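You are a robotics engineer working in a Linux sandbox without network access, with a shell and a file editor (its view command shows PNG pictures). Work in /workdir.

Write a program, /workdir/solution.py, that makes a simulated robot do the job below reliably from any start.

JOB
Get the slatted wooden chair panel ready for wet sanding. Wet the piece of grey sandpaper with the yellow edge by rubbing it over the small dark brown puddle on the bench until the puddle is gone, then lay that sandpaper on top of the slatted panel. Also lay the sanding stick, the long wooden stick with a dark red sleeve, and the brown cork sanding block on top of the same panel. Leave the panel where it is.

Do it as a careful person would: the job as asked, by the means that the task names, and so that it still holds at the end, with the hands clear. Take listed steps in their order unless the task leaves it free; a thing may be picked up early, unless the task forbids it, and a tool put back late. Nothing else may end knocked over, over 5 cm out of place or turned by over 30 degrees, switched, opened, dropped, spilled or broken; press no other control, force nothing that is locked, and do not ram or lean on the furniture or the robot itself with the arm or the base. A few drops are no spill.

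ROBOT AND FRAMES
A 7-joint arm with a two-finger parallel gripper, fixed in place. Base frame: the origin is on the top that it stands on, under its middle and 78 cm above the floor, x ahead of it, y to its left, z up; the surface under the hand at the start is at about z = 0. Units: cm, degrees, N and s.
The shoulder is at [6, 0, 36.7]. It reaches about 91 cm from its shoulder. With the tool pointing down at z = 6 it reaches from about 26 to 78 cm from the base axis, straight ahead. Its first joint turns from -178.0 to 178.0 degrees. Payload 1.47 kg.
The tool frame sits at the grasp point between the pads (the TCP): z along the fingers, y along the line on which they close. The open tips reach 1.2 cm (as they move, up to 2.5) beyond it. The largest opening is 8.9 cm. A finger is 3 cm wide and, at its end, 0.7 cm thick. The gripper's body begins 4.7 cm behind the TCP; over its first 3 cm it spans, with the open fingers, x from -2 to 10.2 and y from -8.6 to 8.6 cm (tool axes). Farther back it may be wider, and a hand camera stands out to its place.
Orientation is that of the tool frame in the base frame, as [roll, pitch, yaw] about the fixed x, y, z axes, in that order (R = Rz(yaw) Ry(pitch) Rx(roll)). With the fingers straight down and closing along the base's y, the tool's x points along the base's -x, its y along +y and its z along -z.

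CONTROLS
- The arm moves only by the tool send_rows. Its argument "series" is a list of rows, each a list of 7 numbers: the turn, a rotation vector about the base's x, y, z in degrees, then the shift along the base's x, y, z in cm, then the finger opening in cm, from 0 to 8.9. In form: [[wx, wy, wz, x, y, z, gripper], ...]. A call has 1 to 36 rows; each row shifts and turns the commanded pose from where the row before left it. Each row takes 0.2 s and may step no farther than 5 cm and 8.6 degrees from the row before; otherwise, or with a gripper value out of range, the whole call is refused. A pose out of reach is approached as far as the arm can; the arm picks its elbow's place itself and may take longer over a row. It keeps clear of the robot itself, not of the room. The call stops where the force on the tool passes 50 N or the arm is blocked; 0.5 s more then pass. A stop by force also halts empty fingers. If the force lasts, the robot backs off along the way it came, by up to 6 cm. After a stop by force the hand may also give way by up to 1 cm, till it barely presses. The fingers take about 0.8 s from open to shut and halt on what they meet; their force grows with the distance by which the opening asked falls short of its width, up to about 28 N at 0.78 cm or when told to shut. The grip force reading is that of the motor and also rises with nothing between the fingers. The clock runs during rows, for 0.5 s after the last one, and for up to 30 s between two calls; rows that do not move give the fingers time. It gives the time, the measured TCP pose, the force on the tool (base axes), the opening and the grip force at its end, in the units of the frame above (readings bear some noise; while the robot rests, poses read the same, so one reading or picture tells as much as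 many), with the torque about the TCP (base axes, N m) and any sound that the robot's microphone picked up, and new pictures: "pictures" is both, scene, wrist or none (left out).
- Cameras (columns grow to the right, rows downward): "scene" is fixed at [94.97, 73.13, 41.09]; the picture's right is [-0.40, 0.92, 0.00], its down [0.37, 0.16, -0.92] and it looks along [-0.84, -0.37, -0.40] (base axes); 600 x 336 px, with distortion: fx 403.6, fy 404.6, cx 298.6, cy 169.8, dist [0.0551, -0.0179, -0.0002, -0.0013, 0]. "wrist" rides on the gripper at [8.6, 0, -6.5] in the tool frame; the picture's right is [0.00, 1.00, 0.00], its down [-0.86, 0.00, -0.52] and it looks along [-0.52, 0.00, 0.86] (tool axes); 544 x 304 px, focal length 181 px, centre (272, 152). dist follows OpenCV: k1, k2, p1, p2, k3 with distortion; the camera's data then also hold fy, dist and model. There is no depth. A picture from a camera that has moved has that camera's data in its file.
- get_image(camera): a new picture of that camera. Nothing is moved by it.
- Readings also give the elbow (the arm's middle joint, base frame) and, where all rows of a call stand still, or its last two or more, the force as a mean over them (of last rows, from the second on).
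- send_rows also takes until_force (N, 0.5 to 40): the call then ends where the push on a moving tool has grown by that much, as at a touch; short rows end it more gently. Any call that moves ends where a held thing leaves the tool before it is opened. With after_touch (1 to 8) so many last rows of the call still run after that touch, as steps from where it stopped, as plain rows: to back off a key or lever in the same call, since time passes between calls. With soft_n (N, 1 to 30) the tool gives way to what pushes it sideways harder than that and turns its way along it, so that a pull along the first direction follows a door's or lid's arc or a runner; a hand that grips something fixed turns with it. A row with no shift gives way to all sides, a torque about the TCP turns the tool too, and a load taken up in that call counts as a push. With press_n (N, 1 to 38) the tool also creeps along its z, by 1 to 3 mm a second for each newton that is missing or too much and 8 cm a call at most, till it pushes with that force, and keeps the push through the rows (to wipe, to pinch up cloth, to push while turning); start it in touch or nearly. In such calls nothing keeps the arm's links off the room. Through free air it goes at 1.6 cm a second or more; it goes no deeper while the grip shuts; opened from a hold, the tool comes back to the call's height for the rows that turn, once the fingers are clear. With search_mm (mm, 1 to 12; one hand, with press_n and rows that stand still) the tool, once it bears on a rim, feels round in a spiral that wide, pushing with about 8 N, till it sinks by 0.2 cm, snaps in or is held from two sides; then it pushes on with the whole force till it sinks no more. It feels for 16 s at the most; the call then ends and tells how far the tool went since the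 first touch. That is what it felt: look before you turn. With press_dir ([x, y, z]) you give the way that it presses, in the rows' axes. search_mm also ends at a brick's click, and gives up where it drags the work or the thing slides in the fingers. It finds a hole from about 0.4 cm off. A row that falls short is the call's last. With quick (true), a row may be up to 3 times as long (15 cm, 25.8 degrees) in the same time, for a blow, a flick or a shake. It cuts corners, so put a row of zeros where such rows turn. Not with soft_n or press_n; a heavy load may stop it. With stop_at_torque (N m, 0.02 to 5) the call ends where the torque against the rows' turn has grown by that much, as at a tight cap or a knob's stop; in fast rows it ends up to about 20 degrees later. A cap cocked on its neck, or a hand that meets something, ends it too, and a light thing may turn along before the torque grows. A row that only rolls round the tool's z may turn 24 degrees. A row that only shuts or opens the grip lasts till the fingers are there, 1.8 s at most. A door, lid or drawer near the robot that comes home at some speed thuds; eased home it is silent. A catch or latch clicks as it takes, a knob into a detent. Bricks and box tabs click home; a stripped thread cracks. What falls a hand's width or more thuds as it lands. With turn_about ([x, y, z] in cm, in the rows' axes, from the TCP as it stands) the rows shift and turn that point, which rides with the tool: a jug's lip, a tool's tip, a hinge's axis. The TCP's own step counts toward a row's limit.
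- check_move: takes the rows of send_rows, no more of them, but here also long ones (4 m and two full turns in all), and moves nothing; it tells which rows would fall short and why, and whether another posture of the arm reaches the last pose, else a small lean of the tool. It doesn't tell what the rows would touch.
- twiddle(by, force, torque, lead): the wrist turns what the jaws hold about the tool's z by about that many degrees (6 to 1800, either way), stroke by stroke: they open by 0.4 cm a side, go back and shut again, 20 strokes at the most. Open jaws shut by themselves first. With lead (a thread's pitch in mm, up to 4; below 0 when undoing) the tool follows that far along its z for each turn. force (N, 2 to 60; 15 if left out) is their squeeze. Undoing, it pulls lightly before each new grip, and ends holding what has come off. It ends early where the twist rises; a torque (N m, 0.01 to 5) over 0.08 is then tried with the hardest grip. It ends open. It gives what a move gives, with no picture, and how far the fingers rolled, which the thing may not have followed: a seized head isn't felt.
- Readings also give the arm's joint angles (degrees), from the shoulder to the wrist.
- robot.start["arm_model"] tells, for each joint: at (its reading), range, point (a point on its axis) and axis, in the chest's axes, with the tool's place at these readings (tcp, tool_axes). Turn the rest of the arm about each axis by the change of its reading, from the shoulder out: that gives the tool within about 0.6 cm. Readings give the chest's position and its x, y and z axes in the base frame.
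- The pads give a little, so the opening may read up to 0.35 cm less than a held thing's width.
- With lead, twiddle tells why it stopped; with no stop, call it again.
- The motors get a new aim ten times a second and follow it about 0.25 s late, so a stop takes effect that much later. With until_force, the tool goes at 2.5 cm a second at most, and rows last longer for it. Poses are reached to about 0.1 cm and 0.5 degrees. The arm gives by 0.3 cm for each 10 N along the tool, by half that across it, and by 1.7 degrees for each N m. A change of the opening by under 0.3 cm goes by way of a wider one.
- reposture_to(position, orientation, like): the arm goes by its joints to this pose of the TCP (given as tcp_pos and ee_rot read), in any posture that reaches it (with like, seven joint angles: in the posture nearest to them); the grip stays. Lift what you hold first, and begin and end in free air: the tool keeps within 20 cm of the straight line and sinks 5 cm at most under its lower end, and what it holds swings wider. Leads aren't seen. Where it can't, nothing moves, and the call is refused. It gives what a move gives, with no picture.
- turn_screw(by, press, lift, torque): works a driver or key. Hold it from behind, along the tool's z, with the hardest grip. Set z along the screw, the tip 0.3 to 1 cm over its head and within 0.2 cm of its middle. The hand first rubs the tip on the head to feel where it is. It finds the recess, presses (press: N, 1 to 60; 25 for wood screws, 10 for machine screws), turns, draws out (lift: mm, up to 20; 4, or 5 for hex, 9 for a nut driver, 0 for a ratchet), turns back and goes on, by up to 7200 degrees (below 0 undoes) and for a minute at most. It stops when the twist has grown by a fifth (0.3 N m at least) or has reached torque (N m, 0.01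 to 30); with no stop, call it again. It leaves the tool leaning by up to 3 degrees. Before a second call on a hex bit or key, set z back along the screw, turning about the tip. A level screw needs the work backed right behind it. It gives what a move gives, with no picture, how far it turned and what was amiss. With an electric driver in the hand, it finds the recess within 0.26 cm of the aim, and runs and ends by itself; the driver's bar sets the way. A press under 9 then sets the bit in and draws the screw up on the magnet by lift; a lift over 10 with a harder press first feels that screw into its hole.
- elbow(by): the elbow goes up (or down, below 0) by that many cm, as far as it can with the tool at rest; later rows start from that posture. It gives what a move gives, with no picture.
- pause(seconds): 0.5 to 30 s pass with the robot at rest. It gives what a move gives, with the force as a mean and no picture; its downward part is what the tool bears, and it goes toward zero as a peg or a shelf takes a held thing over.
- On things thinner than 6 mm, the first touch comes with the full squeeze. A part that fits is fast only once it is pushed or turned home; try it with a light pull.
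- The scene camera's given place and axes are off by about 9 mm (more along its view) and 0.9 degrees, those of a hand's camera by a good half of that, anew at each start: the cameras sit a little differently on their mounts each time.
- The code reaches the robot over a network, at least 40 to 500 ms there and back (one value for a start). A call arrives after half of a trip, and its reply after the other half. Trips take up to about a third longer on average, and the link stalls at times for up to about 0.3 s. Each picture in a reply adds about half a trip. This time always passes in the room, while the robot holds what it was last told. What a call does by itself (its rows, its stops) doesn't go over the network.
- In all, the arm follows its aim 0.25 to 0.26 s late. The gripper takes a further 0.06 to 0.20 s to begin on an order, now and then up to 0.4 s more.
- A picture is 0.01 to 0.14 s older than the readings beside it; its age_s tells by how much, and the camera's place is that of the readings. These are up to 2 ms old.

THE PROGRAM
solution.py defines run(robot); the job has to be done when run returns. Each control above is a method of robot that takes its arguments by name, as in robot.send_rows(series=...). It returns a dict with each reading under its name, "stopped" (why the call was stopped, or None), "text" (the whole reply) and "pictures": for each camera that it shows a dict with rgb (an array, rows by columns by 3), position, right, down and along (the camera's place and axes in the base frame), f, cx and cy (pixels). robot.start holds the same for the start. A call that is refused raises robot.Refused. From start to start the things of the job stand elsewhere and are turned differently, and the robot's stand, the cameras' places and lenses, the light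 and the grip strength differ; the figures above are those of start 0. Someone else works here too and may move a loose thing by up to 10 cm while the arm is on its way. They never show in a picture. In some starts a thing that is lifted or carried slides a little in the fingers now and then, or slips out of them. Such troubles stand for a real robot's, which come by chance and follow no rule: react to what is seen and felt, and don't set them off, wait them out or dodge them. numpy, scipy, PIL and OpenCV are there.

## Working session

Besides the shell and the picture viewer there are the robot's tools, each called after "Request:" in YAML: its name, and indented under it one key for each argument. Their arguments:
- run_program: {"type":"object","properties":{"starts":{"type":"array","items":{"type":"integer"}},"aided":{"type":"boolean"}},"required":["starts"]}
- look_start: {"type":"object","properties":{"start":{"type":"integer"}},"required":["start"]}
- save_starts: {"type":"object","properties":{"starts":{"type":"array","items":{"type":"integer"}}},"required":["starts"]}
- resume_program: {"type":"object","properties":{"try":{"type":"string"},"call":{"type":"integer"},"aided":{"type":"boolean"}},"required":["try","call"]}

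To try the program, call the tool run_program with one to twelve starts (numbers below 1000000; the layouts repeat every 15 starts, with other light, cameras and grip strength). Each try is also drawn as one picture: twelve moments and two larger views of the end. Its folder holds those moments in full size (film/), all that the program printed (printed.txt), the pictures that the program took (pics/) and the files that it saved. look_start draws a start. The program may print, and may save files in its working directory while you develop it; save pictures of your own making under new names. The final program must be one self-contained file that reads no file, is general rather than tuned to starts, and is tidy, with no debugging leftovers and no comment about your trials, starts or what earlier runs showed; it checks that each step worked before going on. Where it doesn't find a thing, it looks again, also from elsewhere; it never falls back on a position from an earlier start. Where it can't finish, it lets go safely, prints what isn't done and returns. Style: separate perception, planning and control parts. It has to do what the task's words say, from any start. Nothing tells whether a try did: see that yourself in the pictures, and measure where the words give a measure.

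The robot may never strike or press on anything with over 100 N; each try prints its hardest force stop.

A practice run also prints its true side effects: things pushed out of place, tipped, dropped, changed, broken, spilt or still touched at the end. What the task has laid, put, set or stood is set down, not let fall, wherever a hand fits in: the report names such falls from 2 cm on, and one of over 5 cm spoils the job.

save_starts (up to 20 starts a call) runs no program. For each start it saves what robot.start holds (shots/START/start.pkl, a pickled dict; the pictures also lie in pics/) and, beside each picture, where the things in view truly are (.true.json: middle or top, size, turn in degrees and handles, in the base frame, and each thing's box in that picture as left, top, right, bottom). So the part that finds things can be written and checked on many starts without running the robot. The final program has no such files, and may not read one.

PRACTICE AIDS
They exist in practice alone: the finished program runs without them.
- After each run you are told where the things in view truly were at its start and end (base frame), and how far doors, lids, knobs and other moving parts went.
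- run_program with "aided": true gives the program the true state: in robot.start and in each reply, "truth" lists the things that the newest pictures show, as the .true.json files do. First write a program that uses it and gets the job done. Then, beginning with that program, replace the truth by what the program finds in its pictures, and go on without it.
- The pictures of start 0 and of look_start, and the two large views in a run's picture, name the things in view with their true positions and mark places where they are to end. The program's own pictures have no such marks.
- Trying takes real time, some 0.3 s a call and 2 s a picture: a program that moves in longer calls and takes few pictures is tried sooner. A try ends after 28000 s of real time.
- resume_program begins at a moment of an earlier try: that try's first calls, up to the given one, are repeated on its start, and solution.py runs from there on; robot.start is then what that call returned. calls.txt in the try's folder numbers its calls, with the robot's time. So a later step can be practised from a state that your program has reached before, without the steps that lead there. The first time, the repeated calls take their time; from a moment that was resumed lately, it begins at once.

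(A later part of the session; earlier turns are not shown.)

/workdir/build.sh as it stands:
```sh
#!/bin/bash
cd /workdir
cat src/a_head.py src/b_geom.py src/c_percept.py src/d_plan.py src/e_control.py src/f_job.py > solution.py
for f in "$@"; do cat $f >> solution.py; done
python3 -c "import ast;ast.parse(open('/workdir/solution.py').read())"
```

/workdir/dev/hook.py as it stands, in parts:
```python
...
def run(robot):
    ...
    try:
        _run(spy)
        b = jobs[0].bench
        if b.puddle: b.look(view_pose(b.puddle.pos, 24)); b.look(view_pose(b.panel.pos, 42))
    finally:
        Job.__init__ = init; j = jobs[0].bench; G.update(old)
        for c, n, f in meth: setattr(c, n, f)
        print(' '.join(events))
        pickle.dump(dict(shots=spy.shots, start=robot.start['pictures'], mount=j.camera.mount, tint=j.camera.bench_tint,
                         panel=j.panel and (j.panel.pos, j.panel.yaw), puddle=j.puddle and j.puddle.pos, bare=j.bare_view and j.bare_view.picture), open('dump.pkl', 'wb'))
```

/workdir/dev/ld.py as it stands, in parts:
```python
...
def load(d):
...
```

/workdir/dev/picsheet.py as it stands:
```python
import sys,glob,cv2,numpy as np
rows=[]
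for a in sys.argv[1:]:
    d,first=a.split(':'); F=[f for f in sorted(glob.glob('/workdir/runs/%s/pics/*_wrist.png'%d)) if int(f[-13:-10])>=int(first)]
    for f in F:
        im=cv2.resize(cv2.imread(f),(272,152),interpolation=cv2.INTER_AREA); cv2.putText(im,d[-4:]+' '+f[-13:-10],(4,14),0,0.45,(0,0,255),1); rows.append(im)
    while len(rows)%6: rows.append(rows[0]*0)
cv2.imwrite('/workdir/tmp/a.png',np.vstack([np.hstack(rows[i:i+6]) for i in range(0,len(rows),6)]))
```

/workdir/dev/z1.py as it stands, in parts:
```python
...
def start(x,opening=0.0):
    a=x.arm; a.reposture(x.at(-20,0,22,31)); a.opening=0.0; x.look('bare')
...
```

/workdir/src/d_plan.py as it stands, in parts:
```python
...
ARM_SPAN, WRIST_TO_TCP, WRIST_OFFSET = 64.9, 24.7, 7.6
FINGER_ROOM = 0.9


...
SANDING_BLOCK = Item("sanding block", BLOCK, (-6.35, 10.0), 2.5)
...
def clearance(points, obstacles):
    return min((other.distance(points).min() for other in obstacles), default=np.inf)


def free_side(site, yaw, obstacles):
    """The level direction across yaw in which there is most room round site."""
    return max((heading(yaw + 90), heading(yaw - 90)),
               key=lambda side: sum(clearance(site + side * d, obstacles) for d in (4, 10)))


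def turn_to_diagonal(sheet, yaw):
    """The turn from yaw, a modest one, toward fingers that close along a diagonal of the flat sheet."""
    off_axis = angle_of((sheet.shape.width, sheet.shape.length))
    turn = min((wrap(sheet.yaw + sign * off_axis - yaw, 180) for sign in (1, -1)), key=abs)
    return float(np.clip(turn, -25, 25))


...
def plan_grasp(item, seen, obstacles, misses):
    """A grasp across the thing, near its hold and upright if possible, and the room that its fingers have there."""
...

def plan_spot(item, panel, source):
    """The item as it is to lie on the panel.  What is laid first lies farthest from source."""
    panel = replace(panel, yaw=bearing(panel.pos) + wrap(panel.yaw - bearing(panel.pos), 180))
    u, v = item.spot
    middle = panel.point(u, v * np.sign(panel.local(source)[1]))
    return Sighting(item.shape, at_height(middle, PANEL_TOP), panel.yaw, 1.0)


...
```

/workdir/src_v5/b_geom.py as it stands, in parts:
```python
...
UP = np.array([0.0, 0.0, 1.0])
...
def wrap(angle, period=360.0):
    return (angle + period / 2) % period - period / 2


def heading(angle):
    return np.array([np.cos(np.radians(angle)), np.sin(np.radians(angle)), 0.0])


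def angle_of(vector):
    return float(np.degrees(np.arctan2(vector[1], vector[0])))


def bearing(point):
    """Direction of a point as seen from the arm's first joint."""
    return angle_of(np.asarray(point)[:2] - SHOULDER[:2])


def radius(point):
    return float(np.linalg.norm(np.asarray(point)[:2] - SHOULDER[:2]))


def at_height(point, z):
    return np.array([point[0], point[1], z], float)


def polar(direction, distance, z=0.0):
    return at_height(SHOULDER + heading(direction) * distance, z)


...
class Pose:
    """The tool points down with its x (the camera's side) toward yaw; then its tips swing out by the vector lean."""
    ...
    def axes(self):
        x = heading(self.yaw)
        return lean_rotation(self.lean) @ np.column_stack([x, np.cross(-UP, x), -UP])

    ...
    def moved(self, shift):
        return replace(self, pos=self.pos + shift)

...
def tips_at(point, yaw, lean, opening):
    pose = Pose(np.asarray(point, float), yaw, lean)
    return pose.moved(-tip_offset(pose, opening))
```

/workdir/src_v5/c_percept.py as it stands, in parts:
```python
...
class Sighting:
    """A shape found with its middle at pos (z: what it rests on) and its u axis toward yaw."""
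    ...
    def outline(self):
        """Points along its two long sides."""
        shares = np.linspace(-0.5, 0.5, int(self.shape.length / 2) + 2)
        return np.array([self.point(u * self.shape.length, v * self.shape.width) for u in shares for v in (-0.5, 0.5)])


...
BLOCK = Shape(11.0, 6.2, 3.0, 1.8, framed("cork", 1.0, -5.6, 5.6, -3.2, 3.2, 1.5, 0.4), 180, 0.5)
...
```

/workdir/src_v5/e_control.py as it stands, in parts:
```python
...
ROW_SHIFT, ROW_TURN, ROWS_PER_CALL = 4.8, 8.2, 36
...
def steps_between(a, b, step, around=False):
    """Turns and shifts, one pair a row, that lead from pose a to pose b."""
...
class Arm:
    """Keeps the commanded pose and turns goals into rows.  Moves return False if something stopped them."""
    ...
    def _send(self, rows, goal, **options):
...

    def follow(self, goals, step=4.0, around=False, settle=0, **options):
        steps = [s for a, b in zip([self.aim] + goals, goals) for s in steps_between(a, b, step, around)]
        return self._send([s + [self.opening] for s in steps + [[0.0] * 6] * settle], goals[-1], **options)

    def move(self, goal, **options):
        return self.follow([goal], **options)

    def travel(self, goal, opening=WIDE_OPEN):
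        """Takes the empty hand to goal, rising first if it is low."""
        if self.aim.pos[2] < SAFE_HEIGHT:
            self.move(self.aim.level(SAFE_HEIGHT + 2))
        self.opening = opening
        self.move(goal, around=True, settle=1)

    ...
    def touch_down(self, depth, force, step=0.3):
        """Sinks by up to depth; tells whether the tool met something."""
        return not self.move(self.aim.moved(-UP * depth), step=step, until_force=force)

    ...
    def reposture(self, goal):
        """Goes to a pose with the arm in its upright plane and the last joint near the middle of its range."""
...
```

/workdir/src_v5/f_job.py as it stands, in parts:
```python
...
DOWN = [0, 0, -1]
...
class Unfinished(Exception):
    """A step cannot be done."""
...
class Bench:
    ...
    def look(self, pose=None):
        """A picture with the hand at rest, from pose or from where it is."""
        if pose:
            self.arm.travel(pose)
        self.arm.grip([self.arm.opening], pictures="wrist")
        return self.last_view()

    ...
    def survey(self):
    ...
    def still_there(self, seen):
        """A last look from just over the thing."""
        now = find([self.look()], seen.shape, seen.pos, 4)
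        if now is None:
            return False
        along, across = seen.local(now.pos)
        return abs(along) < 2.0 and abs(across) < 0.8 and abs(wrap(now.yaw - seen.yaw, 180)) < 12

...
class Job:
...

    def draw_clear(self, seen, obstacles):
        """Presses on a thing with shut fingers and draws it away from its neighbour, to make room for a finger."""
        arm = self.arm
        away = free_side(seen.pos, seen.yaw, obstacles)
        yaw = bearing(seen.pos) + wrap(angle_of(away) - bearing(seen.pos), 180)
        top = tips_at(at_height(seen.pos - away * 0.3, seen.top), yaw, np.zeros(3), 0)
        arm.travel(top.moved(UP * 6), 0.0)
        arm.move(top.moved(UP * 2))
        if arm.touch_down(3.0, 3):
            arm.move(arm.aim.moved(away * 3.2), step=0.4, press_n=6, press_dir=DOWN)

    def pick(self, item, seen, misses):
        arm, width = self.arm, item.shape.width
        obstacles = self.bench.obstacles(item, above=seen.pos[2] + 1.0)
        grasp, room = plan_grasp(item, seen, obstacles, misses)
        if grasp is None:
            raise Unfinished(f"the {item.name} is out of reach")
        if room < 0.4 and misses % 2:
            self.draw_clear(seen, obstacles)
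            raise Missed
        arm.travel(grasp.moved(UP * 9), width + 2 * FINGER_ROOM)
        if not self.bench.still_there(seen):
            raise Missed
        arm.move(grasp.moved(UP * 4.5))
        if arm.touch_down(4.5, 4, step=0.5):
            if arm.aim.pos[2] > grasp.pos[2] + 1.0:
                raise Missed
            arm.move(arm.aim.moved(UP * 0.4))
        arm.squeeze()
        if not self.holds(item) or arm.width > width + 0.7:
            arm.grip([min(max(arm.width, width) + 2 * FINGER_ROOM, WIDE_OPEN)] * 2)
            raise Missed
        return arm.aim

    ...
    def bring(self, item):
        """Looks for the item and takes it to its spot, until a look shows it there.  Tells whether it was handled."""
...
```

Request:
run_program:
  starts: [2012,2013,2014,2018,2033,2048,2025,2026,2030,2032,2034,2035]

```text
start 2012: the program ran to its end; ended at 252 s after 101 calls; force stops 0; side effects: none; picture: runs/045_start2012/film.png
truly, at the start (base frame, cm): grey sandpaper middle [54.0, 63.6, 0.2], its own corners [[56.4, 70.0, 0.4], [49.2, 67.3, 0.2], [51.9, 57.9, 1.1], [59.2, 59.6, 0.0]], 100% lying open; slatted chair panel middle [15.0, 45.8, 1.4], turned 92.0 degrees; sanding stick middle [37.9, 56.2, 1.4], turned 87.0 degrees; sanding block middle [41.8, 24.1, 1.5], turned 117.0 degrees
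truly, at the end (base frame, cm): grey sandpaper middle [7.3, 53.6, 3.4], its own corners [[5.0, 59.6, 5.1], [2.2, 52.9, 2.7], [9.4, 48.0, 3.0], [12.8, 54.8, 2.7]], 92% lying open; slatted chair panel middle [15.0, 45.8, 1.4], turned 92.0 degrees; sanding stick middle [16.9, 46.3, 4.1], turned 92.0 degrees; sanding block middle [25.4, 39.7, 4.2], turned 92.0 degrees
Done.

start 2013: the program ran to its end; ended at 255 s after 109 calls; force stops 0; side effects: none; picture: runs/045_start2013/film.png
truly, at the start (base frame, cm): grey sandpaper middle [54.0, 63.6, 0.2], its own corners [[56.4, 70.0, 0.4], [49.2, 67.3, 0.2], [51.9, 57.9, 1.1], [59.2, 59.6, 0.0]], 100% lying open; slatted chair panel middle [15.0, 45.8, 1.4], turned 92.0 degrees; sanding stick middle [40.5, 48.0, 1.4], turned 93.0 degrees; sanding block middle [42.4, 16.9, 1.5], turned -100.0 degrees
truly, at the end (base frame, cm): grey sandpaper middle [7.3, 53.3, 3.4], its own corners [[5.3, 59.5, 4.7], [2.2, 52.8, 2.7], [9.0, 47.6, 2.8], [12.8, 54.2, 3.0]], 90% lying open; slatted chair panel middle [15.0, 45.8, 1.4], turned 92.0 degrees; sanding stick middle [17.2, 45.1, 4.1], turned 92.0 degrees; sanding block middle [25.5, 39.8, 4.2], turned -88.0 degrees
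Done.

start 2014: the program ran to its end; ended at 246 s after 99 calls; force stops 0; side effects: none; picture: runs/045_start2014/film.png
truly, at the start (base frame, cm): grey sandpaper middle [59.0, 63.6, 0.2], its own corners [[61.4, 70.0, 0.4], [54.2, 67.3, 0.2], [56.9, 57.9, 1.1], [64.2, 59.6, 0.0]], 100% lying open; slatted chair panel middle [20.0, 45.8, 1.4], turned 92.0 degrees; sanding stick middle [46.2, 50.7, 1.4], turned -80.0 degrees; sanding block middle [49.0, 23.3, 1.5], turned -46.0 degrees; crumpled sandpaper scrap middle [76.6, 40.9, 0.4], its own corners [[77.4, 42.3, 0.1], [75.0, 41.5, 0.0], [75.7, 39.3, 0.0], [78.0, 40.5, 0.1]], 100% lying open
truly, at the end (base frame, cm): grey sandpaper middle [10.9, 52.9, 3.3], its own corners [[8.7, 59.3, 3.3], [5.5, 52.3, 3.1], [11.8, 47.1, 3.3], [16.9, 52.6, 3.0]], 100% lying open; slatted chair panel middle [20.0, 45.8, 1.4], turned 92.0 degrees; sanding stick middle [22.0, 46.1, 4.1], turned -88.0 degrees; sanding block middle [30.0, 39.9, 4.2], turned 91.0 degrees
Done.

start 2018: the program ran to its end; ended at 371 s after 143 calls; force stops 0; side effects: none; picture: runs/045_start2018/film.png
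truly, at the start (base frame, cm): grey sandpaper middle [62.0, 28.0, 0.2], its own corners [[68.2, 30.9, 0.4], [61.2, 34.1, 0.2], [56.4, 25.5, 1.1], [62.8, 21.5, 0.0]], 100% lying open; slatted chair panel middle [21.7, 43.0, 1.4], turned 47.0 degrees; sanding stick middle [48.5, 28.5, 1.4], turned 51.0 degrees; sanding block middle [24.5, 8.0, 1.5], turned -94.0 degrees; crumpled sandpaper scrap middle [58.3, -0.4, 0.4], its own corners [[59.9, 0.0, 0.1], [57.7, 1.1, 0.0], [56.6, -0.9, 0.0], [59.1, -1.8, 0.1]], 100% lying open; crumpled paper scrap middle [63.6, 0.9, 0.6], its own corners [[65.8, 3.4, 0.3], [61.9, 4.2, 0.4], [61.4, -2.0, 0.0], [66.0, -2.4, 0.1]], 100% lying open
truly, at the end (base frame, cm): grey sandpaper middle [20.1, 54.8, 3.4], its own corners [[19.5, 61.4, 4.1], [15.1, 55.3, 2.7], [20.1, 49.0, 3.5], [25.6, 53.8, 2.7]], 90% lying open; slatted chair panel middle [21.7, 43.0, 1.4], turned 47.0 degrees; sanding stick middle [23.2, 41.5, 4.1], turned 47.0 degrees; sanding block middle [25.1, 31.7, 4.2], turned -133.0 degrees
Done.

start 2033: the program ran to its end; ended at 340 s after 133 calls; force stops 0; side effects: none; picture: runs/045_start2033/film.png
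truly, at the start (base frame, cm): grey sandpaper middle [62.0, 28.0, 0.2], its own corners [[68.2, 30.9, 0.4], [61.2, 34.1, 0.2], [56.4, 25.5, 1.1], [62.8, 21.5, 0.0]], 100% lying open; slatted chair panel middle [21.7, 43.0, 1.4], turned 47.0 degrees; sanding stick middle [48.5, 28.5, 1.4], turned 51.0 degrees; sanding block middle [24.5, 8.0, 1.5], turned -94.0 degrees
truly, at the end (base frame, cm): grey sandpaper middle [21.3, 54.5, 3.2], its own corners [[20.3, 61.0, 3.8], [16.1, 54.6, 2.8], [21.5, 48.7, 3.4], [27.0, 53.7, 3.0]], 91% lying open; slatted chair panel middle [21.7, 43.0, 1.4], turned 47.0 degrees; sanding stick middle [23.7, 40.9, 4.1], turned 48.0 degrees; sanding block middle [24.9, 31.5, 4.2], turned -133.0 degrees
Done.

start 2048: the program ran to its end; ended at 610 s after 325 calls; force stops 0; side effects: none; picture: runs/045_start2048/film.png
truly, at the start (base frame, cm): grey sandpaper middle [62.0, 28.0, 0.2], its own corners [[68.2, 30.9, 0.4], [61.2, 34.1, 0.2], [56.4, 25.5, 1.1], [62.8, 21.5, 0.0]], 100% lying open; slatted chair panel middle [21.7, 43.0, 1.4], turned 47.0 degrees; sanding stick middle [48.5, 28.5, 1.4], turned 51.0 degrees; sanding block middle [24.5, 8.0, 1.5], turned -93.0 degrees
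truly, at the end (base frame, cm): grey sandpaper middle [20.7, 55.1, 3.4], its own corners [[19.4, 61.5, 4.4], [15.7, 55.1, 2.7], [21.1, 49.3, 3.5], [26.1, 54.7, 2.7]], 86% lying open; slatted chair panel middle [21.7, 43.0, 1.4], turned 47.0 degrees; sanding stick middle [23.0, 41.2, 4.1], turned 47.0 degrees; sanding block middle [20.8, 2.0, 1.5], turned -94.0 degrees; crumpled sandpaper scrap middle [58.3, -0.4, 0.4], its own corners [[59.9, 0.0, 0.1], [57.7, 1.1, 0.0], [56.6, -0.9, 0.0], [59.1, -1.8, 0.1]], 100% lying open
Trouble: the sanding block could not be brought to its spot
Trouble: the sanding block could not be brought to its spot
Not done: lay the sanding block on the panel

start 2025: the program ran to its end; ended at 226 s after 92 calls; force stops 0; side effects: none; picture: runs/045_start2025/film.png
truly, at the start (base frame, cm): grey sandpaper middle [49.0, 63.6, 0.2], its own corners [[51.4, 70.0, 0.4], [44.2, 67.3, 0.2], [46.9, 57.9, 1.1], [54.2, 59.6, 0.0]], 100% lying open; slatted chair panel middle [10.0, 45.8, 1.4], turned 92.0 degrees; sanding stick middle [35.3, 51.8, 1.4], turned -82.0 degrees; sanding block middle [39.9, 16.6, 1.5], turned -8.0 degrees
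truly, at the end (base frame, cm): grey sandpaper middle [1.7, 53.5, 3.4], its own corners [[-0.9, 59.5, 4.5], [-3.2, 52.4, 2.7], [3.8, 47.9, 3.2], [7.1, 54.8, 2.7]], 89% lying open; slatted chair panel middle [10.0, 45.8, 1.4], turned 92.0 degrees; sanding stick middle [12.4, 46.2, 4.1], turned -88.0 degrees; sanding block middle [20.5, 40.2, 4.2], turned 92.0 degrees
Done.

start 2026: the program ran to its end; ended at 238 s after 90 calls; force stops 0; side effects: none; picture: runs/045_start2026/film.png
truly, at the start (base frame, cm): grey sandpaper middle [49.0, 63.6, 0.2], its own corners [[51.4, 70.0, 0.4], [44.2, 67.3, 0.2], [46.9, 57.9, 1.1], [54.2, 59.6, 0.0]], 100% lying open; slatted chair panel middle [10.0, 45.8, 1.4], turned 92.0 degrees; sanding stick middle [36.2, 50.7, 1.4], turned -80.0 degrees; sanding block middle [39.0, 19.6, 1.5], turned -146.0 degrees
truly, at the end (base frame, cm): grey sandpaper middle [1.7, 52.9, 3.3], its own corners [[-1.2, 58.9, 3.9], [-3.1, 51.6, 2.7], [3.8, 47.4, 3.4], [7.3, 53.9, 2.7]], 89% lying open; slatted chair panel middle [10.0, 45.8, 1.4], turned 92.0 degrees; sanding stick middle [12.3, 46.2, 4.1], turned -88.0 degrees; sanding block middle [20.5, 39.8, 4.2], turned -88.0 degrees
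Done.

start 2030: the program ran to its end; ended at 237 s after 90 calls; force stops 0; side effects: none; picture: runs/045_start2030/film.png
truly, at the start (base frame, cm): grey sandpaper middle [59.0, 63.6, 0.2], its own corners [[61.4, 70.0, 0.4], [54.2, 67.3, 0.2], [56.9, 57.9, 1.1], [64.2, 59.6, 0.0]], 100% lying open; slatted chair panel middle [20.0, 45.8, 1.4], turned 92.0 degrees; sanding stick middle [48.5, 53.3, 1.4], turned 101.0 degrees; sanding block middle [52.9, 24.0, 1.5], turned 154.0 degrees
truly, at the end (base frame, cm): grey sandpaper middle [11.3, 53.0, 3.3], its own corners [[8.6, 59.1, 3.6], [5.9, 51.9, 3.0], [12.8, 47.3, 3.1], [17.2, 53.4, 3.9]], 99% lying open; slatted chair panel middle [20.0, 45.8, 1.4], turned 92.0 degrees; sanding stick middle [22.1, 45.1, 4.1], turned 92.0 degrees; sanding block middle [30.3, 40.0, 4.2], turned -88.0 degrees
Done.

start 2032: the program ran to its end; ended at 241 s after 102 calls; force stops 0; side effects: none; picture: runs/045_start2032/film.png
truly, at the start (base frame, cm): grey sandpaper middle [49.0, 63.6, 0.2], its own corners [[51.4, 70.0, 0.4], [44.2, 67.3, 0.2], [46.9, 57.9, 1.1], [54.2, 59.6, 0.0]], 100% lying open; slatted chair panel middle [10.0, 45.8, 1.4], turned 92.0 degrees; sanding stick middle [33.6, 50.9, 1.4], turned -85.0 degrees; sanding block middle [42.7, 24.6, 1.5], turned 69.0 degrees; glossy amber crest board middle [-33.8, 59.6, 4.1], turned 109.0 degrees
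truly, at the end (base frame, cm): grey sandpaper middle [1.7, 53.8, 3.3], its own corners [[-1.4, 59.7, 4.1], [-3.3, 52.4, 2.7], [4.0, 48.4, 3.6], [7.2, 55.1, 2.7]], 91% lying open; slatted chair panel middle [10.0, 45.8, 1.4], turned 92.0 degrees; sanding stick middle [12.3, 46.2, 4.1], turned -88.0 degrees; sanding block middle [20.5, 39.9, 4.2], turned 92.0 degrees
Done.

start 2034: the program ran to its end; ended at 244 s after 89 calls; force stops 0; side effects: none; picture: runs/045_start2034/film.png
truly, at the start (base frame, cm): grey sandpaper middle [54.0, 63.6, 0.2], its own corners [[56.4, 70.0, 0.4], [49.2, 67.3, 0.2], [51.9, 57.9, 1.1], [59.2, 59.6, 0.0]], 100% lying open; slatted chair panel middle [15.0, 45.8, 1.4], turned 92.0 degrees; sanding stick middle [41.2, 50.7, 1.4], turned -80.0 degrees; sanding block middle [38.8, 19.3, 1.5], turned 96.0 degrees
truly, at the end (base frame, cm): grey sandpaper middle [6.4, 53.6, 3.5], its own corners [[4.2, 59.7, 4.7], [1.5, 52.9, 2.7], [8.1, 47.9, 3.0], [11.8, 54.6, 2.7]], 88% lying open; slatted chair panel middle [15.0, 45.8, 1.4], turned 92.0 degrees; sanding stick middle [17.2, 46.2, 4.1], turned -88.0 degrees; sanding block middle [25.8, 39.6, 4.2], turned 92.0 degrees
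Done.

start 2035: the program ran to its end; ended at 235 s after 100 calls; force stops 0; side effects: none; picture: runs/045_start2035/film.png
truly, at the start (base frame, cm): grey sandpaper middle [49.0, 63.6, 0.2], its own corners [[51.4, 70.0, 0.4], [44.2, 67.3, 0.2], [46.9, 57.9, 1.1], [54.2, 59.6, 0.0]], 100% lying open; slatted chair panel middle [10.0, 45.8, 1.4], turned 92.0 degrees; sanding stick middle [32.0, 47.1, 1.4], turned -92.0 degrees; sanding block middle [43.1, 20.0, 1.5], turned -119.0 degrees; glossy amber crest board middle [-33.8, 59.6, 4.1], turned 109.0 degrees
truly, at the end (base frame, cm): grey sandpaper middle [1.7, 53.6, 3.4], its own corners [[-0.8, 59.7, 4.2], [-3.5, 52.7, 2.7], [3.7, 48.0, 3.6], [7.5, 54.3, 3.2]], 93% lying open; slatted chair panel middle [10.0, 45.8, 1.4], turned 92.0 degrees; sanding stick middle [12.2, 46.6, 4.1], turned -88.0 degrees; sanding block middle [20.7, 39.9, 4.2], turned -88.0 degrees
Done.
```

```bash
cd /workdir && python3 dev/picsheet.py 045_start2048:100 && ls runs/045_start2048/pics | grep wrist.png | tr '\n' ' '; sed -n '75,140p' runs/045_start2048/calls.txt | tr '\n' ';'
```

```text
000_wrist.png 004_wrist.png 006_wrist.png 009_wrist.png 011_wrist.png 014_wrist.png 017_wrist.png 019_wrist.png 022_wrist.png 024_wrist.png 027_wrist.png 057_wrist.png 067_wrist.png 070_wrist.png 072_wrist.png 086_wrist.png 089_wrist.png 091_wrist.png 097_wrist.png 099_wrist.png 101_wrist.png 109_wrist.png 111_wrist.png 119_wrist.png 121_wrist.png 129_wrist.png 131_wrist.png 139_wrist.png 141_wrist.png 149_wrist.png 151_wrist.png 159_wrist.png 161_wrist.png 169_wrist.png 171_wrist.png 179_wrist.png 181_wrist.png 189_wrist.png 191_wrist.png 198_wrist.png 201_wrist.png 208_wrist.png 210_wrist.png 218_wrist.png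 220_wrist.png 229_wrist.png 231_wrist.png 233_wrist.png 235_wrist.png 237_wrist.png 245_wrist.png 247_wrist.png 254_wrist.png 257_wrist.png 264_wrist.png 266_wrist.png 274_wrist.png 276_wrist.png 283_wrist.png 285_wrist.png 293_wrist.png 295_wrist.png 302_wrist.png 304_wrist.png 312_wrist.png 314_wrist.png 321_wrist.png 323_wrist.png 331_wrist.png 333_wrist.png 340_wrist.png 342_wrist.png 350_wrist.png 352_wrist.png 359_wrist.png 361_wrist.png 75 210.1 s send_rows;76 211.0 s send_rows;77 213.4 s send_rows;78 214.4 s send_rows;79 215.5 s send_rows;80 216.8 s send_rows;81 219.0 s send_rows;82 220.3 s send_rows;83 222.2 s send_rows;84 224.4 s send_rows;85 225.3 s send_rows;86 227.5 s send_rows;87 228.5 s send_rows;88 229.6 s send_rows;89 231.0 s send_rows;90 232.9 s send_rows;91 234.2 s send_rows;92 236.2 s send_rows;93 238.3 s send_rows;94 239.2 s send_rows;95 241.5 s send_rows;96 242.4 s send_rows;97 243.6 s send_rows;98 244.9 s send_rows;99 247.1 s send_rows;100 248.4 s send_rows;101 250.3 s send_rows;102 252.5 s send_rows;103 253.4 s send_rows;104 255.7 s send_rows;105 256.6 s send_rows;106 257.8 s send_rows;107 259.1 s send_rows;108 261.3 s send_rows;109 262.6 s send_rows;110 264.5 s send_rows;111 266.7 s send_rows;112 267.6 s send_rows;113 269.8 s send_rows;114 270.8 s send_rows;115 271.9 s send_rows;116 273.2 s send_rows;117 275.4 s send_rows;118 276.7 s send_rows;119 278.6 s send_rows;120 280.8 s send_rows;121 281.7 s send_rows;122 283.9 s send_rows;123 284.9 s send_rows;124 286.0 s send_rows;125 287.4 s send_rows;126 289.5 s send_rows;127 290.8 s send_rows;128 292.8 s send_rows;129 294.9 s send_rows;130 295.9 s send_rows;131 298.1 s send_rows;132 299.0 s send_rows;133 300.2 s send_rows;134 301.5 s send_rows;135 303.6 s send_rows;136 305.0 s send_rows;137 306.9 s send_rows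;138 309.1 s send_rows;139 310.0 s send_rows;140 312.4 s send_rows;
```

View /workdir/runs/045_start2048/film.png

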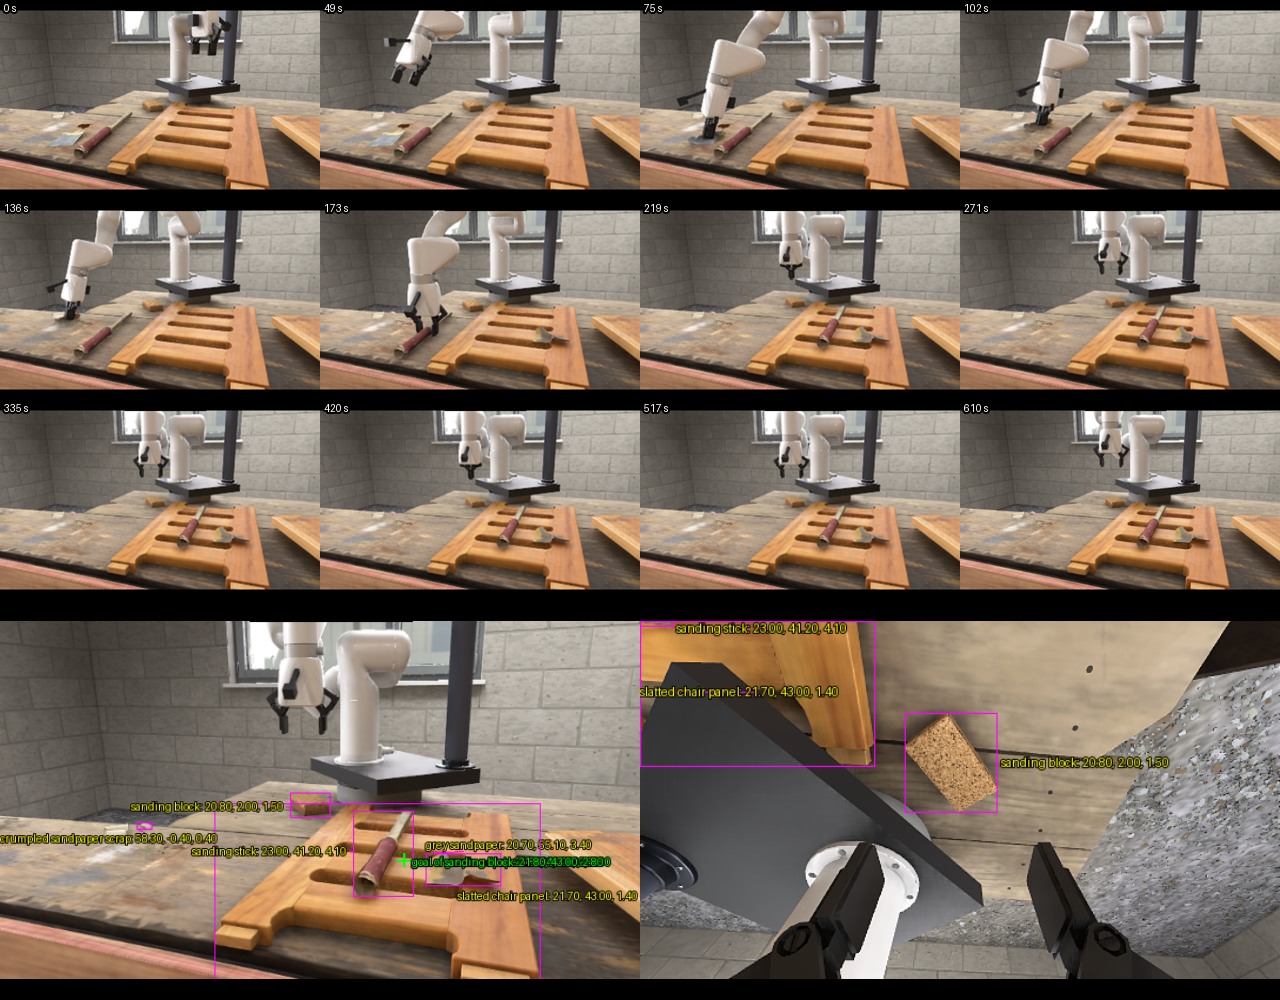

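```bash
cd /workdir && cat > dev/n1.py <<'E'

def rows_to(a,b):
    return [s+[8.0] for s in steps_between(a,b,4.0,True)]
def run(robot):
    arm=Arm(robot); print(robot.start['text'][:900])
    blk=Sighting(BLOCK,np.array([20.8,2.0,0]),-94,1)
    arm.travel(Pose(polar(10,28,22),10)); print(arm.reply['text'][:700])
    g,_=plan_grasp(SANDING_BLOCK,blk,[],0); print(g)
    r=robot.check_move(series=rows_to(arm.aim,g.moved(UP*9))+[[0,0,0,0,0,-4.5,8]]*2); print({k:v for k,v in r.items()})
    for yaw in (-94,86):
      for tilt in (0,10,20,30,40):
        p=tips_at(blk.pos+UP*0.4,yaw,-heading(bearing(blk.pos))*tilt,6.2)
        r=robot.check_move(series=rows_to(arm.aim,p.moved(-p.axes[:,2]*9))+rows_to(p.moved(-p.axes[:,2]*9),p)); print(yaw,tilt,r['text'][:420])
    arm.travel(g.moved(UP*9),8); print(arm.reply['text'][:900])
E
./build.sh dev/n1.py
```

```text
(no output)
```

Request:
resume_program:
  try: "045_start2048"
  call: 77

```text
start 2048: the program ran to its end; ended at 221 s after 13 calls; force stops 0; side effects: none; picture: runs/046_start2048/film.png
truly, at the start (base frame, cm): grey sandpaper middle [62.0, 28.0, 0.2], its own corners [[68.2, 30.9, 0.4], [61.2, 34.1, 0.2], [56.4, 25.5, 1.1], [62.8, 21.5, 0.0]], 100% lying open; slatted chair panel middle [21.7, 43.0, 1.4], turned 47.0 degrees; sanding stick middle [48.5, 28.5, 1.4], turned 51.0 degrees; sanding block middle [24.5, 8.0, 1.5], turned -93.0 degrees
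truly, at the end (base frame, cm): grey sandpaper middle [20.7, 55.1, 3.4], its own corners [[19.4, 61.5, 4.4], [15.7, 55.1, 2.7], [21.1, 49.3, 3.5], [26.1, 54.7, 2.7]], 86% lying open; slatted chair panel middle [21.7, 43.0, 1.4], turned 47.0 degrees; sanding stick middle [23.0, 41.2, 4.1], turned 47.0 degrees; sanding block middle [20.8, 2.0, 1.5], turned -94.0 degrees; crumpled sandpaper scrap middle [58.3, -0.4, 0.4], its own corners [[59.9, 0.0, 0.1], [57.7, 1.1, 0.0], [56.6, -0.9, 0.0], [59.1, -1.8, 0.1]], 100% lying open; crumpled paper scrap middle [63.6, 0.9, 0.6], its own corners [[65.8, 3.4, 0.3], [61.9, 4.2, 0.4], [61.4, -2.0, 0.0], [66.0, -2.4, 0.1]], 100% lying open
 tool's z of: [210.0, -230.0]
chest position: [0.01, 0.01, 36.7]
chest axes: [[1.0, 0.0, 0.0], [0.0, 1.0, 0.0], [0.0, 0.0, 1.0]]
Pose(pos=array([20.8       ,  2.        ,  2.44083326]), yaw=86.0, lean=array([0., 0., 0.]))
{'stopped': None, 'text': 'would fall short: row 9, 10, 11, 12 (row 9: joint 4 at its end (1 is at the shoulder); short by 1.5 cm and 6.0 degrees; no clear posture reaches the last pose from here; it does with the tool turned by [1.0, 15.0, 0.0] degrees about the base axes)', 'would fall short': 'row 9, 10, 11, 12 (row 9: joint 4 at its end (1 is at the shoulder); short by 1.5 cm and 6.0 degrees; no clear posture reaches the last pose from here; it does with the tool turned by [1.0, 15.0, 0.0] degrees about the base axes)', 'pictures': {}}
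-94 0 would fall short: row 11, 12, 13, 14, 15, 16 (row 11: joint 4 at its end (1 is at the shoulder); short by 0.4 cm and 2.0 degrees; no clear posture reaches the last pose from here; it does with the tool turned by [1.0, 15.0, 0.0] degrees about the base axes)
-94 10 would fall short: row 15, 16 (row 15: the arm would meet the robot's body; short by 0.6 cm and 0.0 degrees; no clear posture reaches the last pose from here; it does with the tool turned by [-10.0, 11.0, 1.0] degrees about the base axes)
-94 20 every row is in reach
-94 30 every row is in reach
-94 40 every row is in reach
86 0 would fall short: row 9, 10, 11, 12, 13 (row 9: joint 4 at its end (1 is at the shoulder); short by 1.5 cm and 6.0 degrees; no clear posture reaches the last pose from here; it does with the tool turned by [1.0, 15.0, 0.0] degrees about the base axes)
86 10 would fall short: row 12, 13 (row 12: the arm would meet the robot's body; short by 0.6 cm and 0.0 degrees; no clear posture reaches the last pose from here; it does with the tool turned by [1.0, 15.0, -1.0] degrees about the base axes)
86 20 every row is in reach
86 30 every row is in reach
86 40 every row is in reach
time_s: 220.8
tcp_pos: [23.32, 2.43, 13.34]
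ee_rot: [-179.8, 0.2, 71.6]
contact_force: [0.4, 0.5, 0.4]
moment: [0.0, 0.06, 0.02]
width: 7.98
grip_force: 0.0
joint angles: [52.9, -106.2, -90.3, 180.8, -89.9, 106.4, -17.8]
elbow: [-6.86, -25.83, 28.5]
out of reach, approached as far as the arm can: row 9 (row 9: joint 4 at its end (1 is at the shoulder); short by 1.6 cm and 7.0 degrees)
joints allow a turn about the tool's z of: [190.0, -90.0]
chest position: [0.01, 0.01, 36.7]
chest axes: [[1.0, 0.0, -0.0001], [0.0, 1.0, 0.0], [0.0001, 0.0, 1.0]]
```

```bash
cd /workdir && cat > dev/n1.py <<'E'

def rows_to(a,b,o):
    return [s+[o] for s in steps_between(a,b,4.0,True)]
def run(robot):
    arm=Arm(robot); print(robot.start['arm_model'] if 'arm_model' in robot.start else '')
    arm.reposture(Pose(polar(10,32,20),10)); print(arm.reply['joint angles'])
    for kind in ('press','grasp'):
      print(kind)
      for y in (12,8,4,0,-4):
        line=''
        for x in (14,16,18,20,22,24,26):
            P=np.array([x,y,0.]); out=heading(bearing(P)); res='--'; why=''
            for tilt in (0,8,16,24,32,40):
                o=0.0 if kind=='press' else 8.0
                p=tips_at(P+UP*3,bearing(P),-out*tilt,0) if kind=='press' else tips_at(P+UP*0.4,86,-out*tilt,6.2)
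                up=p.moved(-p.axes[:,2]*9)
                r=robot.check_move(series=rows_to(arm.aim,up,o)+rows_to(up,p,o))
                if 'every' in r['text']: res='%2d'%tilt; break
                why='b' if 'body' in r['text'] else 'j' if 'joint' in r['text'] else '?'
            line+='  %s%1s'%(res,why)
        print('y%3d'%y,line)
E
./build.sh dev/n1.py; python3 - <<'E'
import pickle
S=pickle.load(open('/workdir/shots/8/start.pkl','rb')); print(S['arm_model'])
E
```

```text
{'at': [-92.18, 39.64, 97.4, 129.45, -44.4, 64.79, -149.94], 'range': [[-175.0, 175.0], [-116.0, 118.0], [-175.0, 175.0], [-3.0, 181.0], [-175.0, 175.0], [-95.0, 178.0], [-175.0, 175.0]], 'point': [[6.0, 0.0, 0.0], [6.0, 0.0, 0.0], [5.29, -18.68, 22.56], [10.51, -18.36, 23.0], [42.1, -6.37, 13.43], [42.1, -6.37, 13.43], [48.69, -2.57, 3.73]], 'axis': [[0.0, 0.0, 1.0], [0.9993, -0.038, 0.0], [-0.0243, -0.6376, 0.77], [-0.0997, 0.7679, 0.6327], [0.7835, 0.4525, -0.4257], [-0.5003, 0.8658, -0.0005], [0.0005, -0.0003, -1.0]], 'slides': [False, False, False, False, False, False, False], 'tcp': [48.69, -2.58, -11.25], 'tool_axes': [[-1.0, 0.0007, -0.0005], [0.0007, 1.0, -0.0003], [0.0005, -0.0003, -1.0]]}
```

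Request:
resume_program:
  try: "045_start2048"
  call: 77

```text
start 2048: the program ran to its end; ended at 270 s after 229 calls; force stops 0; side effects: none; picture: runs/047_start2048/film.png
truly, at the start (base frame, cm): grey sandpaper middle [62.0, 28.0, 0.2], its own corners [[68.2, 30.9, 0.4], [61.2, 34.1, 0.2], [56.4, 25.5, 1.1], [62.8, 21.5, 0.0]], 100% lying open; slatted chair panel middle [21.7, 43.0, 1.4], turned 47.0 degrees; sanding stick middle [48.5, 28.5, 1.4], turned 51.0 degrees; sanding block middle [24.5, 8.0, 1.5], turned -93.0 degrees
truly, at the end (base frame, cm): grey sandpaper middle [20.7, 55.1, 3.4], its own corners [[19.4, 61.5, 4.4], [15.7, 55.1, 2.7], [21.1, 49.3, 3.5], [26.1, 54.7, 2.7]], 86% lying open; slatted chair panel middle [21.7, 43.0, 1.4], turned 47.0 degrees; sanding stick middle [23.0, 41.2, 4.1], turned 47.0 degrees; sanding block middle [20.8, 2.0, 1.5], turned -94.0 degrees; crumpled sandpaper scrap middle [58.3, -0.4, 0.4], its own corners [[59.9, 0.0, 0.1], [57.7, 1.1, 0.0], [56.6, -0.9, 0.0], [59.1, -1.8, 0.1]], 100% lying open; crumpled paper scrap middle [63.6, 0.9, 0.6], its own corners [[65.8, 3.4, 0.3], [61.9, 4.2, 0.4], [61.4, -2.0, 0.0], [66.0, -2.4, 0.1]], 100% lying open
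{'at': [67.7, -18.06, 6.28, 146.69, 2.47, 51.34, -107.86], 'range': [[-175.0, 175.0], [-116.0, 118.0], [-175.0, 175.0], [-3.0, 181.0], [-175.0, 175.0], [-95.0, 178.0], [-175.0, 175.0]], 'point': [[6.0, 0.0, 0.0], [6.0, 0.0, 0.0], [2.55, -8.41, 27.86], [3.9, -3.6, 29.48], [13.28, 26.55, 14.11], [13.28, 26.55, 14.11], [15.61, 33.78, 4.4]], 'axis': [[0.0, 0.0, 1.0], [-0.9252, 0.3795, 0.0], [-0.1177, -0.2869, 0.9507], [-0.9591, 0.281, -0.0339], [0.2397, 0.7427, -0.6252], [-0.9518, 0.3069, -0.0003], [0.0001, -0.0007, -1.0]], 'slides': [False, False, False, False, False, False, False], 'tcp': [15.61, 33.77, -10.58], 'tool_axes': [[-1.0, 0.0001, -0.0001], [0.0001, 1.0, -0.0007], [0.0001, -0.0007, -1.0]]}
[9.8, -16.6, 0.3, 157.2, -0.1, 39.2, 0.0]
press
y 12   --b  --b  32b   0    0    0    0 
y  8   --b  --b  24b   8j   0    0    0 
y  4   --b  --b  16j  16b   8j   0    0 
y  0   --b  32b  16j  16b   8j   0    0 
y -4   --b  --b  16j  16b   8j   0    0 
grasp
y 12   --b  --b  40b  24b   8b   0    0 
y  8   --b  --b  32b  16j   8b   0    0 
y  4   --b  --b  32b  16b   8b   0    0 
y  0   --b  40b  32b  16b   8b   0    0 
y -4   --b  40b  24b  16b   8b   0    0
```

```bash
cd /workdir && python3 - <<'E'
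def sub(p,old,new):
    s=open(p).read(); assert s.count(old)==1,(p,old); open(p,'w').write(s.replace(old,new))
sub('src/d_plan.py','''FINGER_ROOM = 0.9
''','''FINGER_ROOM, NEAR_STAND = 0.9, 28.0
''')
sub('src/d_plan.py','''def turn_to_diagonal(''','''def way_out(seen, obstacles):
    """A level direction away from the robot in which the thing has room."""
    return max((heading(bearing(seen.pos) + turn) for turn in (0, -20, 20, -40, 40)),
               key=lambda way: min(clearance(seen.outline() + way * 6, obstacles), 4.0))


def turn_to_diagonal(''')
sub('src/d_plan.py','''def plan_spot(''','''def plan_presses(seen, away):
    """Shut fingertips on top of a thing that is to be drawn away: upright, then leaning ever more toward the robot."""
    yaw = bearing(seen.pos) + wrap(angle_of(away) - bearing(seen.pos), 180)
    top = at_height(seen.pos + away * (seen.shape.width / 2 - 1.7), seen.top)
    return [tips_at(top, yaw, -heading(bearing(top)) * tilt, 0) for tilt in range(0, 46, 5)]


def plan_spot(''')
sub('src/e_control.py','''    def follow(self, goals, step=4.0, around=False, settle=0, **options):
        steps = [s for a, b in zip([self.aim] + goals, goals) for s in steps_between(a, b, step, around)]
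        return self._send([s + [self.opening] for s in steps + [[0.0] * 6] * settle], goals[-1], **options)
''','''    def _steps(self, goals, step, around):
        return [s for a, b in zip([self.aim] + goals, goals) for s in steps_between(a, b, step, around)]

    def can_descend(self, goal, height, opening):
        """Asks the robot, without moving, whether it can come down on goal from that height over it."""
        rows = [s + [opening] for s in self._steps([goal.moved(UP * height), goal], 4.0, True)]
        return "fall short" not in self.robot.check_move(series=rows[:ROWS_PER_CALL])["text"]

    def follow(self, goals, step=4.0, around=False, settle=0, **options):
        steps = self._steps(goals, step, around) + [[0.0] * 6] * settle
        return self._send([s + [self.opening] for s in steps], goals[-1], **options)
''')
s=open('src/f_job.py').read()
old=s[s.index('    def draw_clear'):s.index('        if not self.bench.still_there(seen):')]
new='''    def draw_clear(self, item, seen, away, distance):
        """Presses on a thing with shut fingers and draws it away from a neighbour or the stand, to make room."""
        arm = self.arm
        top = next((pose for pose in plan_presses(seen, away) if arm.can_descend(pose.moved(-UP), 7, 0.0)), None)
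        if top is None:
            raise Unfinished(f"the {item.name} is out of reach")
        arm.travel(top.moved(UP * 6), 0.0)
        arm.move(top.moved(UP * 2))
        if arm.touch_down(3.0, 3):
            arm.move(arm.aim.moved(away * distance), step=0.4, press_n=6, press_dir=DOWN)

    def pick(self, item, seen, misses):
        arm, width = self.arm, item.shape.width
        obstacles = self.bench.obstacles(item, above=seen.pos[2] + 1.0)
        grasp, room = plan_grasp(item, seen, obstacles, misses)
        if grasp is None:
            raise Unfinished(f"the {item.name} is out of reach")
        if radius(grasp.pos) < NEAR_STAND and not arm.can_descend(grasp, 9, width + 2 * FINGER_ROOM):
            self.draw_clear(item, seen, way_out(seen, obstacles), 8.0)
            raise Missed
        if room < 0.4 and misses % 2:
            self.draw_clear(item, seen, free_side(seen.pos, seen.yaw, obstacles), 3.2)
            raise Missed
        arm.travel(grasp.moved(UP * 9), width + 2 * FINGER_ROOM)
'''
sub('src/f_job.py',old,new)
E
cat dev/faults.py; ./build.sh dev/hook.py; awk 'length>120' src/*.py | wc -l
```

```text
_run2 = run
_FAULT = {-8: 'midwipe', -146: 'halfwipe', 117: 'edge', -100: 'edge', -46: 'halfwipe', 154: 'onstick', -122: 'onstick', 69: 'blockedge', -94: 'midwipe', 96: 'halfwipe2', -119: 'stop', 170: 'noposture'}
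def run(robot):
    yaw = [t['yaw'] for t in robot.start['truth'] if t['name'] == 'sanding block'][0]
    fault = _FAULT[min(_FAULT, key=lambda k: abs(wrap(k - yaw)))]; print('FAULT', fault)
    todo = [1]; saved = []
    def patch(c, n, f): saved.append((c, n, getattr(c, n))); setattr(c, n, f)
    if fault == 'midwipe':
        old = Job.rub
        def f(self, centre, side, end):
            if todo:
                todo.pop(); arm = self.arm
                arm.follow([arm.aim.moved(side * d) for d in (2.5, -2.5, 3)], step=0.8, press_n=2, press_dir=DOWN)
                arm.grip([3.0] * 5); arm.move(arm.aim.moved(UP * 4)); arm.grip([0.0] * 3); raise Slipped
            return old(self, centre, side, end)
        patch(Job, 'rub', f)
    if fault.startswith('halfwipe'):
        old = Job.lower_sheet
        def f(self, pinch, point, height):
            if todo:
                todo.pop(); point = point + (heading(bearing(point)) * -6.5 if fault == 'halfwipe' else heading(bearing(point)) * 5)
            return old(self, pinch, point, height)
        patch(Job, 'lower_sheet', f)
    if fault in ('edge', 'blockedge'):
        old = Job.bring_tool
        def f(self, item, seen, spot, misses):
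            if todo and item is (SANDING_STICK if fault == 'edge' else SANDING_BLOCK):
                todo.pop(); p = self.bench.panel
                side = np.sign(p.local(seen.pos)[1])
                spot = replace(spot, pos=at_height(p.point(0, side * (PANEL.width / 2 + item.shape.width / 2 + 2.2)), 0))
                arm = self.arm; grasp = self.pick(item, seen, misses); down = plan_set_down(grasp, seen, spot)
                arm.move(grasp.moved(UP * 4)); arm.move(down.moved(UP * 4)); arm.touch_down(4.5, 4)
                arm.grip([item.shape.width + 1.0] * 3); arm.move(arm.aim.moved(UP * 6))
                arm.travel(down.moved(UP * 6 + heading(p.yaw + 90) * side * (item.shape.width / 2 + 2.5)), 0.0)
                arm.move(arm.aim.moved(-UP * 5.0), step=1)
                arm.move(arm.aim.moved(-heading(p.yaw + 90) * side * 4.5), step=0.3, until_force=4)
                arm.move(arm.aim.moved(heading(p.yaw + 90) * side * 1), step=0.3)
                raise Slipped
            return old(self, item, seen, spot, misses)
        patch(Job, 'bring_tool', f)
    if fault == 'lost':
        old = Bench.survey
        def f(self):
            old(self); self.seen.pop(SANDPAPER); self.seen[SANDING_BLOCK] = replace(self.seen[SANDING_BLOCK], pos=np.array([50., -30, 0]))
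        patch(Bench, 'survey', f)
    if fault == 'onstick':
        old = Job.lower_sheet
        def f(self, pinch, point, height):
            if todo and point[2] > 1:
                todo.pop(); arm = self.arm
                goal = self.bench.seen[SANDING_STICK].point(0); goal = goal + heading(bearing(goal)) * 4; yaw = bearing(goal)
                arm.move(tips_at(at_height(goal, height), yaw, heading(yaw) * np.linalg.norm(pinch.lean), 0), step=3)
                arm.grip([3.0] * 5); arm.grip([0.0] * 3); raise Slipped
            return old(self, pinch, point, height)
        patch(Job, 'lower_sheet', f)
    if fault == 'stop':
        old = Arm.follow
        def f(self, goals, step=4.0, **k):
            if todo and step == 2.5:
                todo.pop(); old(self, [blend(self.aim, goals[-1], 0.3, False)], step); return False
            return old(self, goals, step, **k)
        patch(Arm, 'follow', f)
    if fault == 'noposture':
        patch(Arm, 'reposture', lambda self, goal: self.travel(goal))
    try: _run2(robot)
    finally:
        for c, n, f in saved: setattr(c, n, f)
0
```

```bash
cd /workdir && cat > dev/n2.py <<'E'

def _do(self):
    self.bench.survey(); self.bring(SANDING_BLOCK)
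Job.do=_do
E
./build.sh dev/n2.py dev/hook.py
```

```text
(no output)
```

Request:
resume_program:
  try: "045_start2048"
  call: 77
  aided: true

```text
start 2048: the program crashed; ended at 214 s after 0 calls; force stops 0; side effects: none; picture: runs/048_start2048/film.png
truly, at the start (base frame, cm): grey sandpaper middle [62.0, 28.0, 0.2], its own corners [[68.2, 30.9, 0.4], [61.2, 34.1, 0.2], [56.4, 25.5, 1.1], [62.8, 21.5, 0.0]], 100% lying open; slatted chair panel middle [21.7, 43.0, 1.4], turned 47.0 degrees; sanding stick middle [48.5, 28.5, 1.4], turned 51.0 degrees; sanding block middle [24.5, 8.0, 1.5], turned -93.0 degrees
truly, at the end (base frame, cm): grey sandpaper middle [20.7, 55.1, 3.4], its own corners [[19.4, 61.5, 4.4], [15.7, 55.1, 2.7], [21.1, 49.3, 3.5], [26.1, 54.7, 2.7]], 86% lying open; slatted chair panel middle [21.7, 43.0, 1.4], turned 47.0 degrees; sanding stick middle [23.0, 41.2, 4.1], turned 47.0 degrees; sanding block middle [20.8, 2.0, 1.5], turned -94.0 degrees; crumpled sandpaper scrap middle [58.3, -0.4, 0.4], its own corners [[59.9, 0.0, 0.1], [57.7, 1.1, 0.0], [56.6, -0.9, 0.0], [59.1, -1.8, 0.1]], 100% lying open; crumpled paper scrap middle [63.6, 0.9, 0.6], its own corners [[65.8, 3.4, 0.3], [61.9, 4.2, 0.4], [61.4, -2.0, 0.0], [66.0, -2.4, 0.1]], 100% lying open

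Traceback (most recent call last):
  File "solution.py", line 1132, in run
    _run(spy)
    ~~~~^^^^^
  File "solution.py", line 1077, in run
    job.attempt(job.do)
    ~~~~~~~~~~~^^^^^^^^
  File "solution.py", line 1056, in attempt
    return step(*arguments)
  File "solution.py", line 1081, in _do
    self.bench.survey(); self.bring(SANDING_BLOCK)
    ~~~~~~~~~~~~~~~~~^^
  File "solution.py", line 762, in survey
    start_view = self.last_view()
  File "solution.py", line 738, in last_view
    return View(self.arm.reply["pictures"]["wrist"], self.camera, self.arm.width, with_sheet)
                ~~~~~~~~~~~~~~~~~~~~~~~~~~^^^^^^^^^
KeyError: 'wrist'
```

```bash
cd /workdir && tail -n +14 runs/048_*/log.txt | grep -v check_move | cut -c1-230
```

```text
(no output)
```

```bash
cd /workdir && cat > dev/n2.py <<'E'

def _do(self):
    self.bench.look(); self.bench.survey(); self.bring(SANDING_BLOCK)
Job.do=_do
E
sed -i "s/start=robot.start\['pictures'\]/start=robot.start.get('pictures')/" dev/hook.py
./build.sh dev/n2.py dev/hook.py
```

```text
(no output)
```

Request:
resume_program:
  try: "045_start2048"
  call: 77
  aided: true

```text
start 2048: the program ran to its end; ended at 303 s after 42 calls; force stops 0; side effects: none; picture: runs/049_start2048/film.png
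truly, at the start (base frame, cm): grey sandpaper middle [62.0, 28.0, 0.2], its own corners [[68.2, 30.9, 0.4], [61.2, 34.1, 0.2], [56.4, 25.5, 1.1], [62.8, 21.5, 0.0]], 100% lying open; slatted chair panel middle [21.7, 43.0, 1.4], turned 47.0 degrees; sanding stick middle [48.5, 28.5, 1.4], turned 51.0 degrees; sanding block middle [24.5, 8.0, 1.5], turned -93.0 degrees
truly, at the end (base frame, cm): grey sandpaper middle [20.7, 55.1, 3.4], its own corners [[19.4, 61.5, 4.4], [15.7, 55.1, 2.7], [21.1, 49.3, 3.5], [26.1, 54.7, 2.7]], 86% lying open; slatted chair panel middle [21.7, 43.0, 1.4], turned 47.0 degrees; sanding stick middle [23.0, 41.2, 4.1], turned 47.0 degrees; sanding block middle [9.4, 44.6, 4.2], turned -132.0 degrees; glossy amber crest board middle [0.6, 83.7, 4.1], turned 64.0 degrees
Not done: wipe up the puddle; lay the sandpaper on the panel; lay the sanding stick on the panel
bring_tool:Missed@22
```

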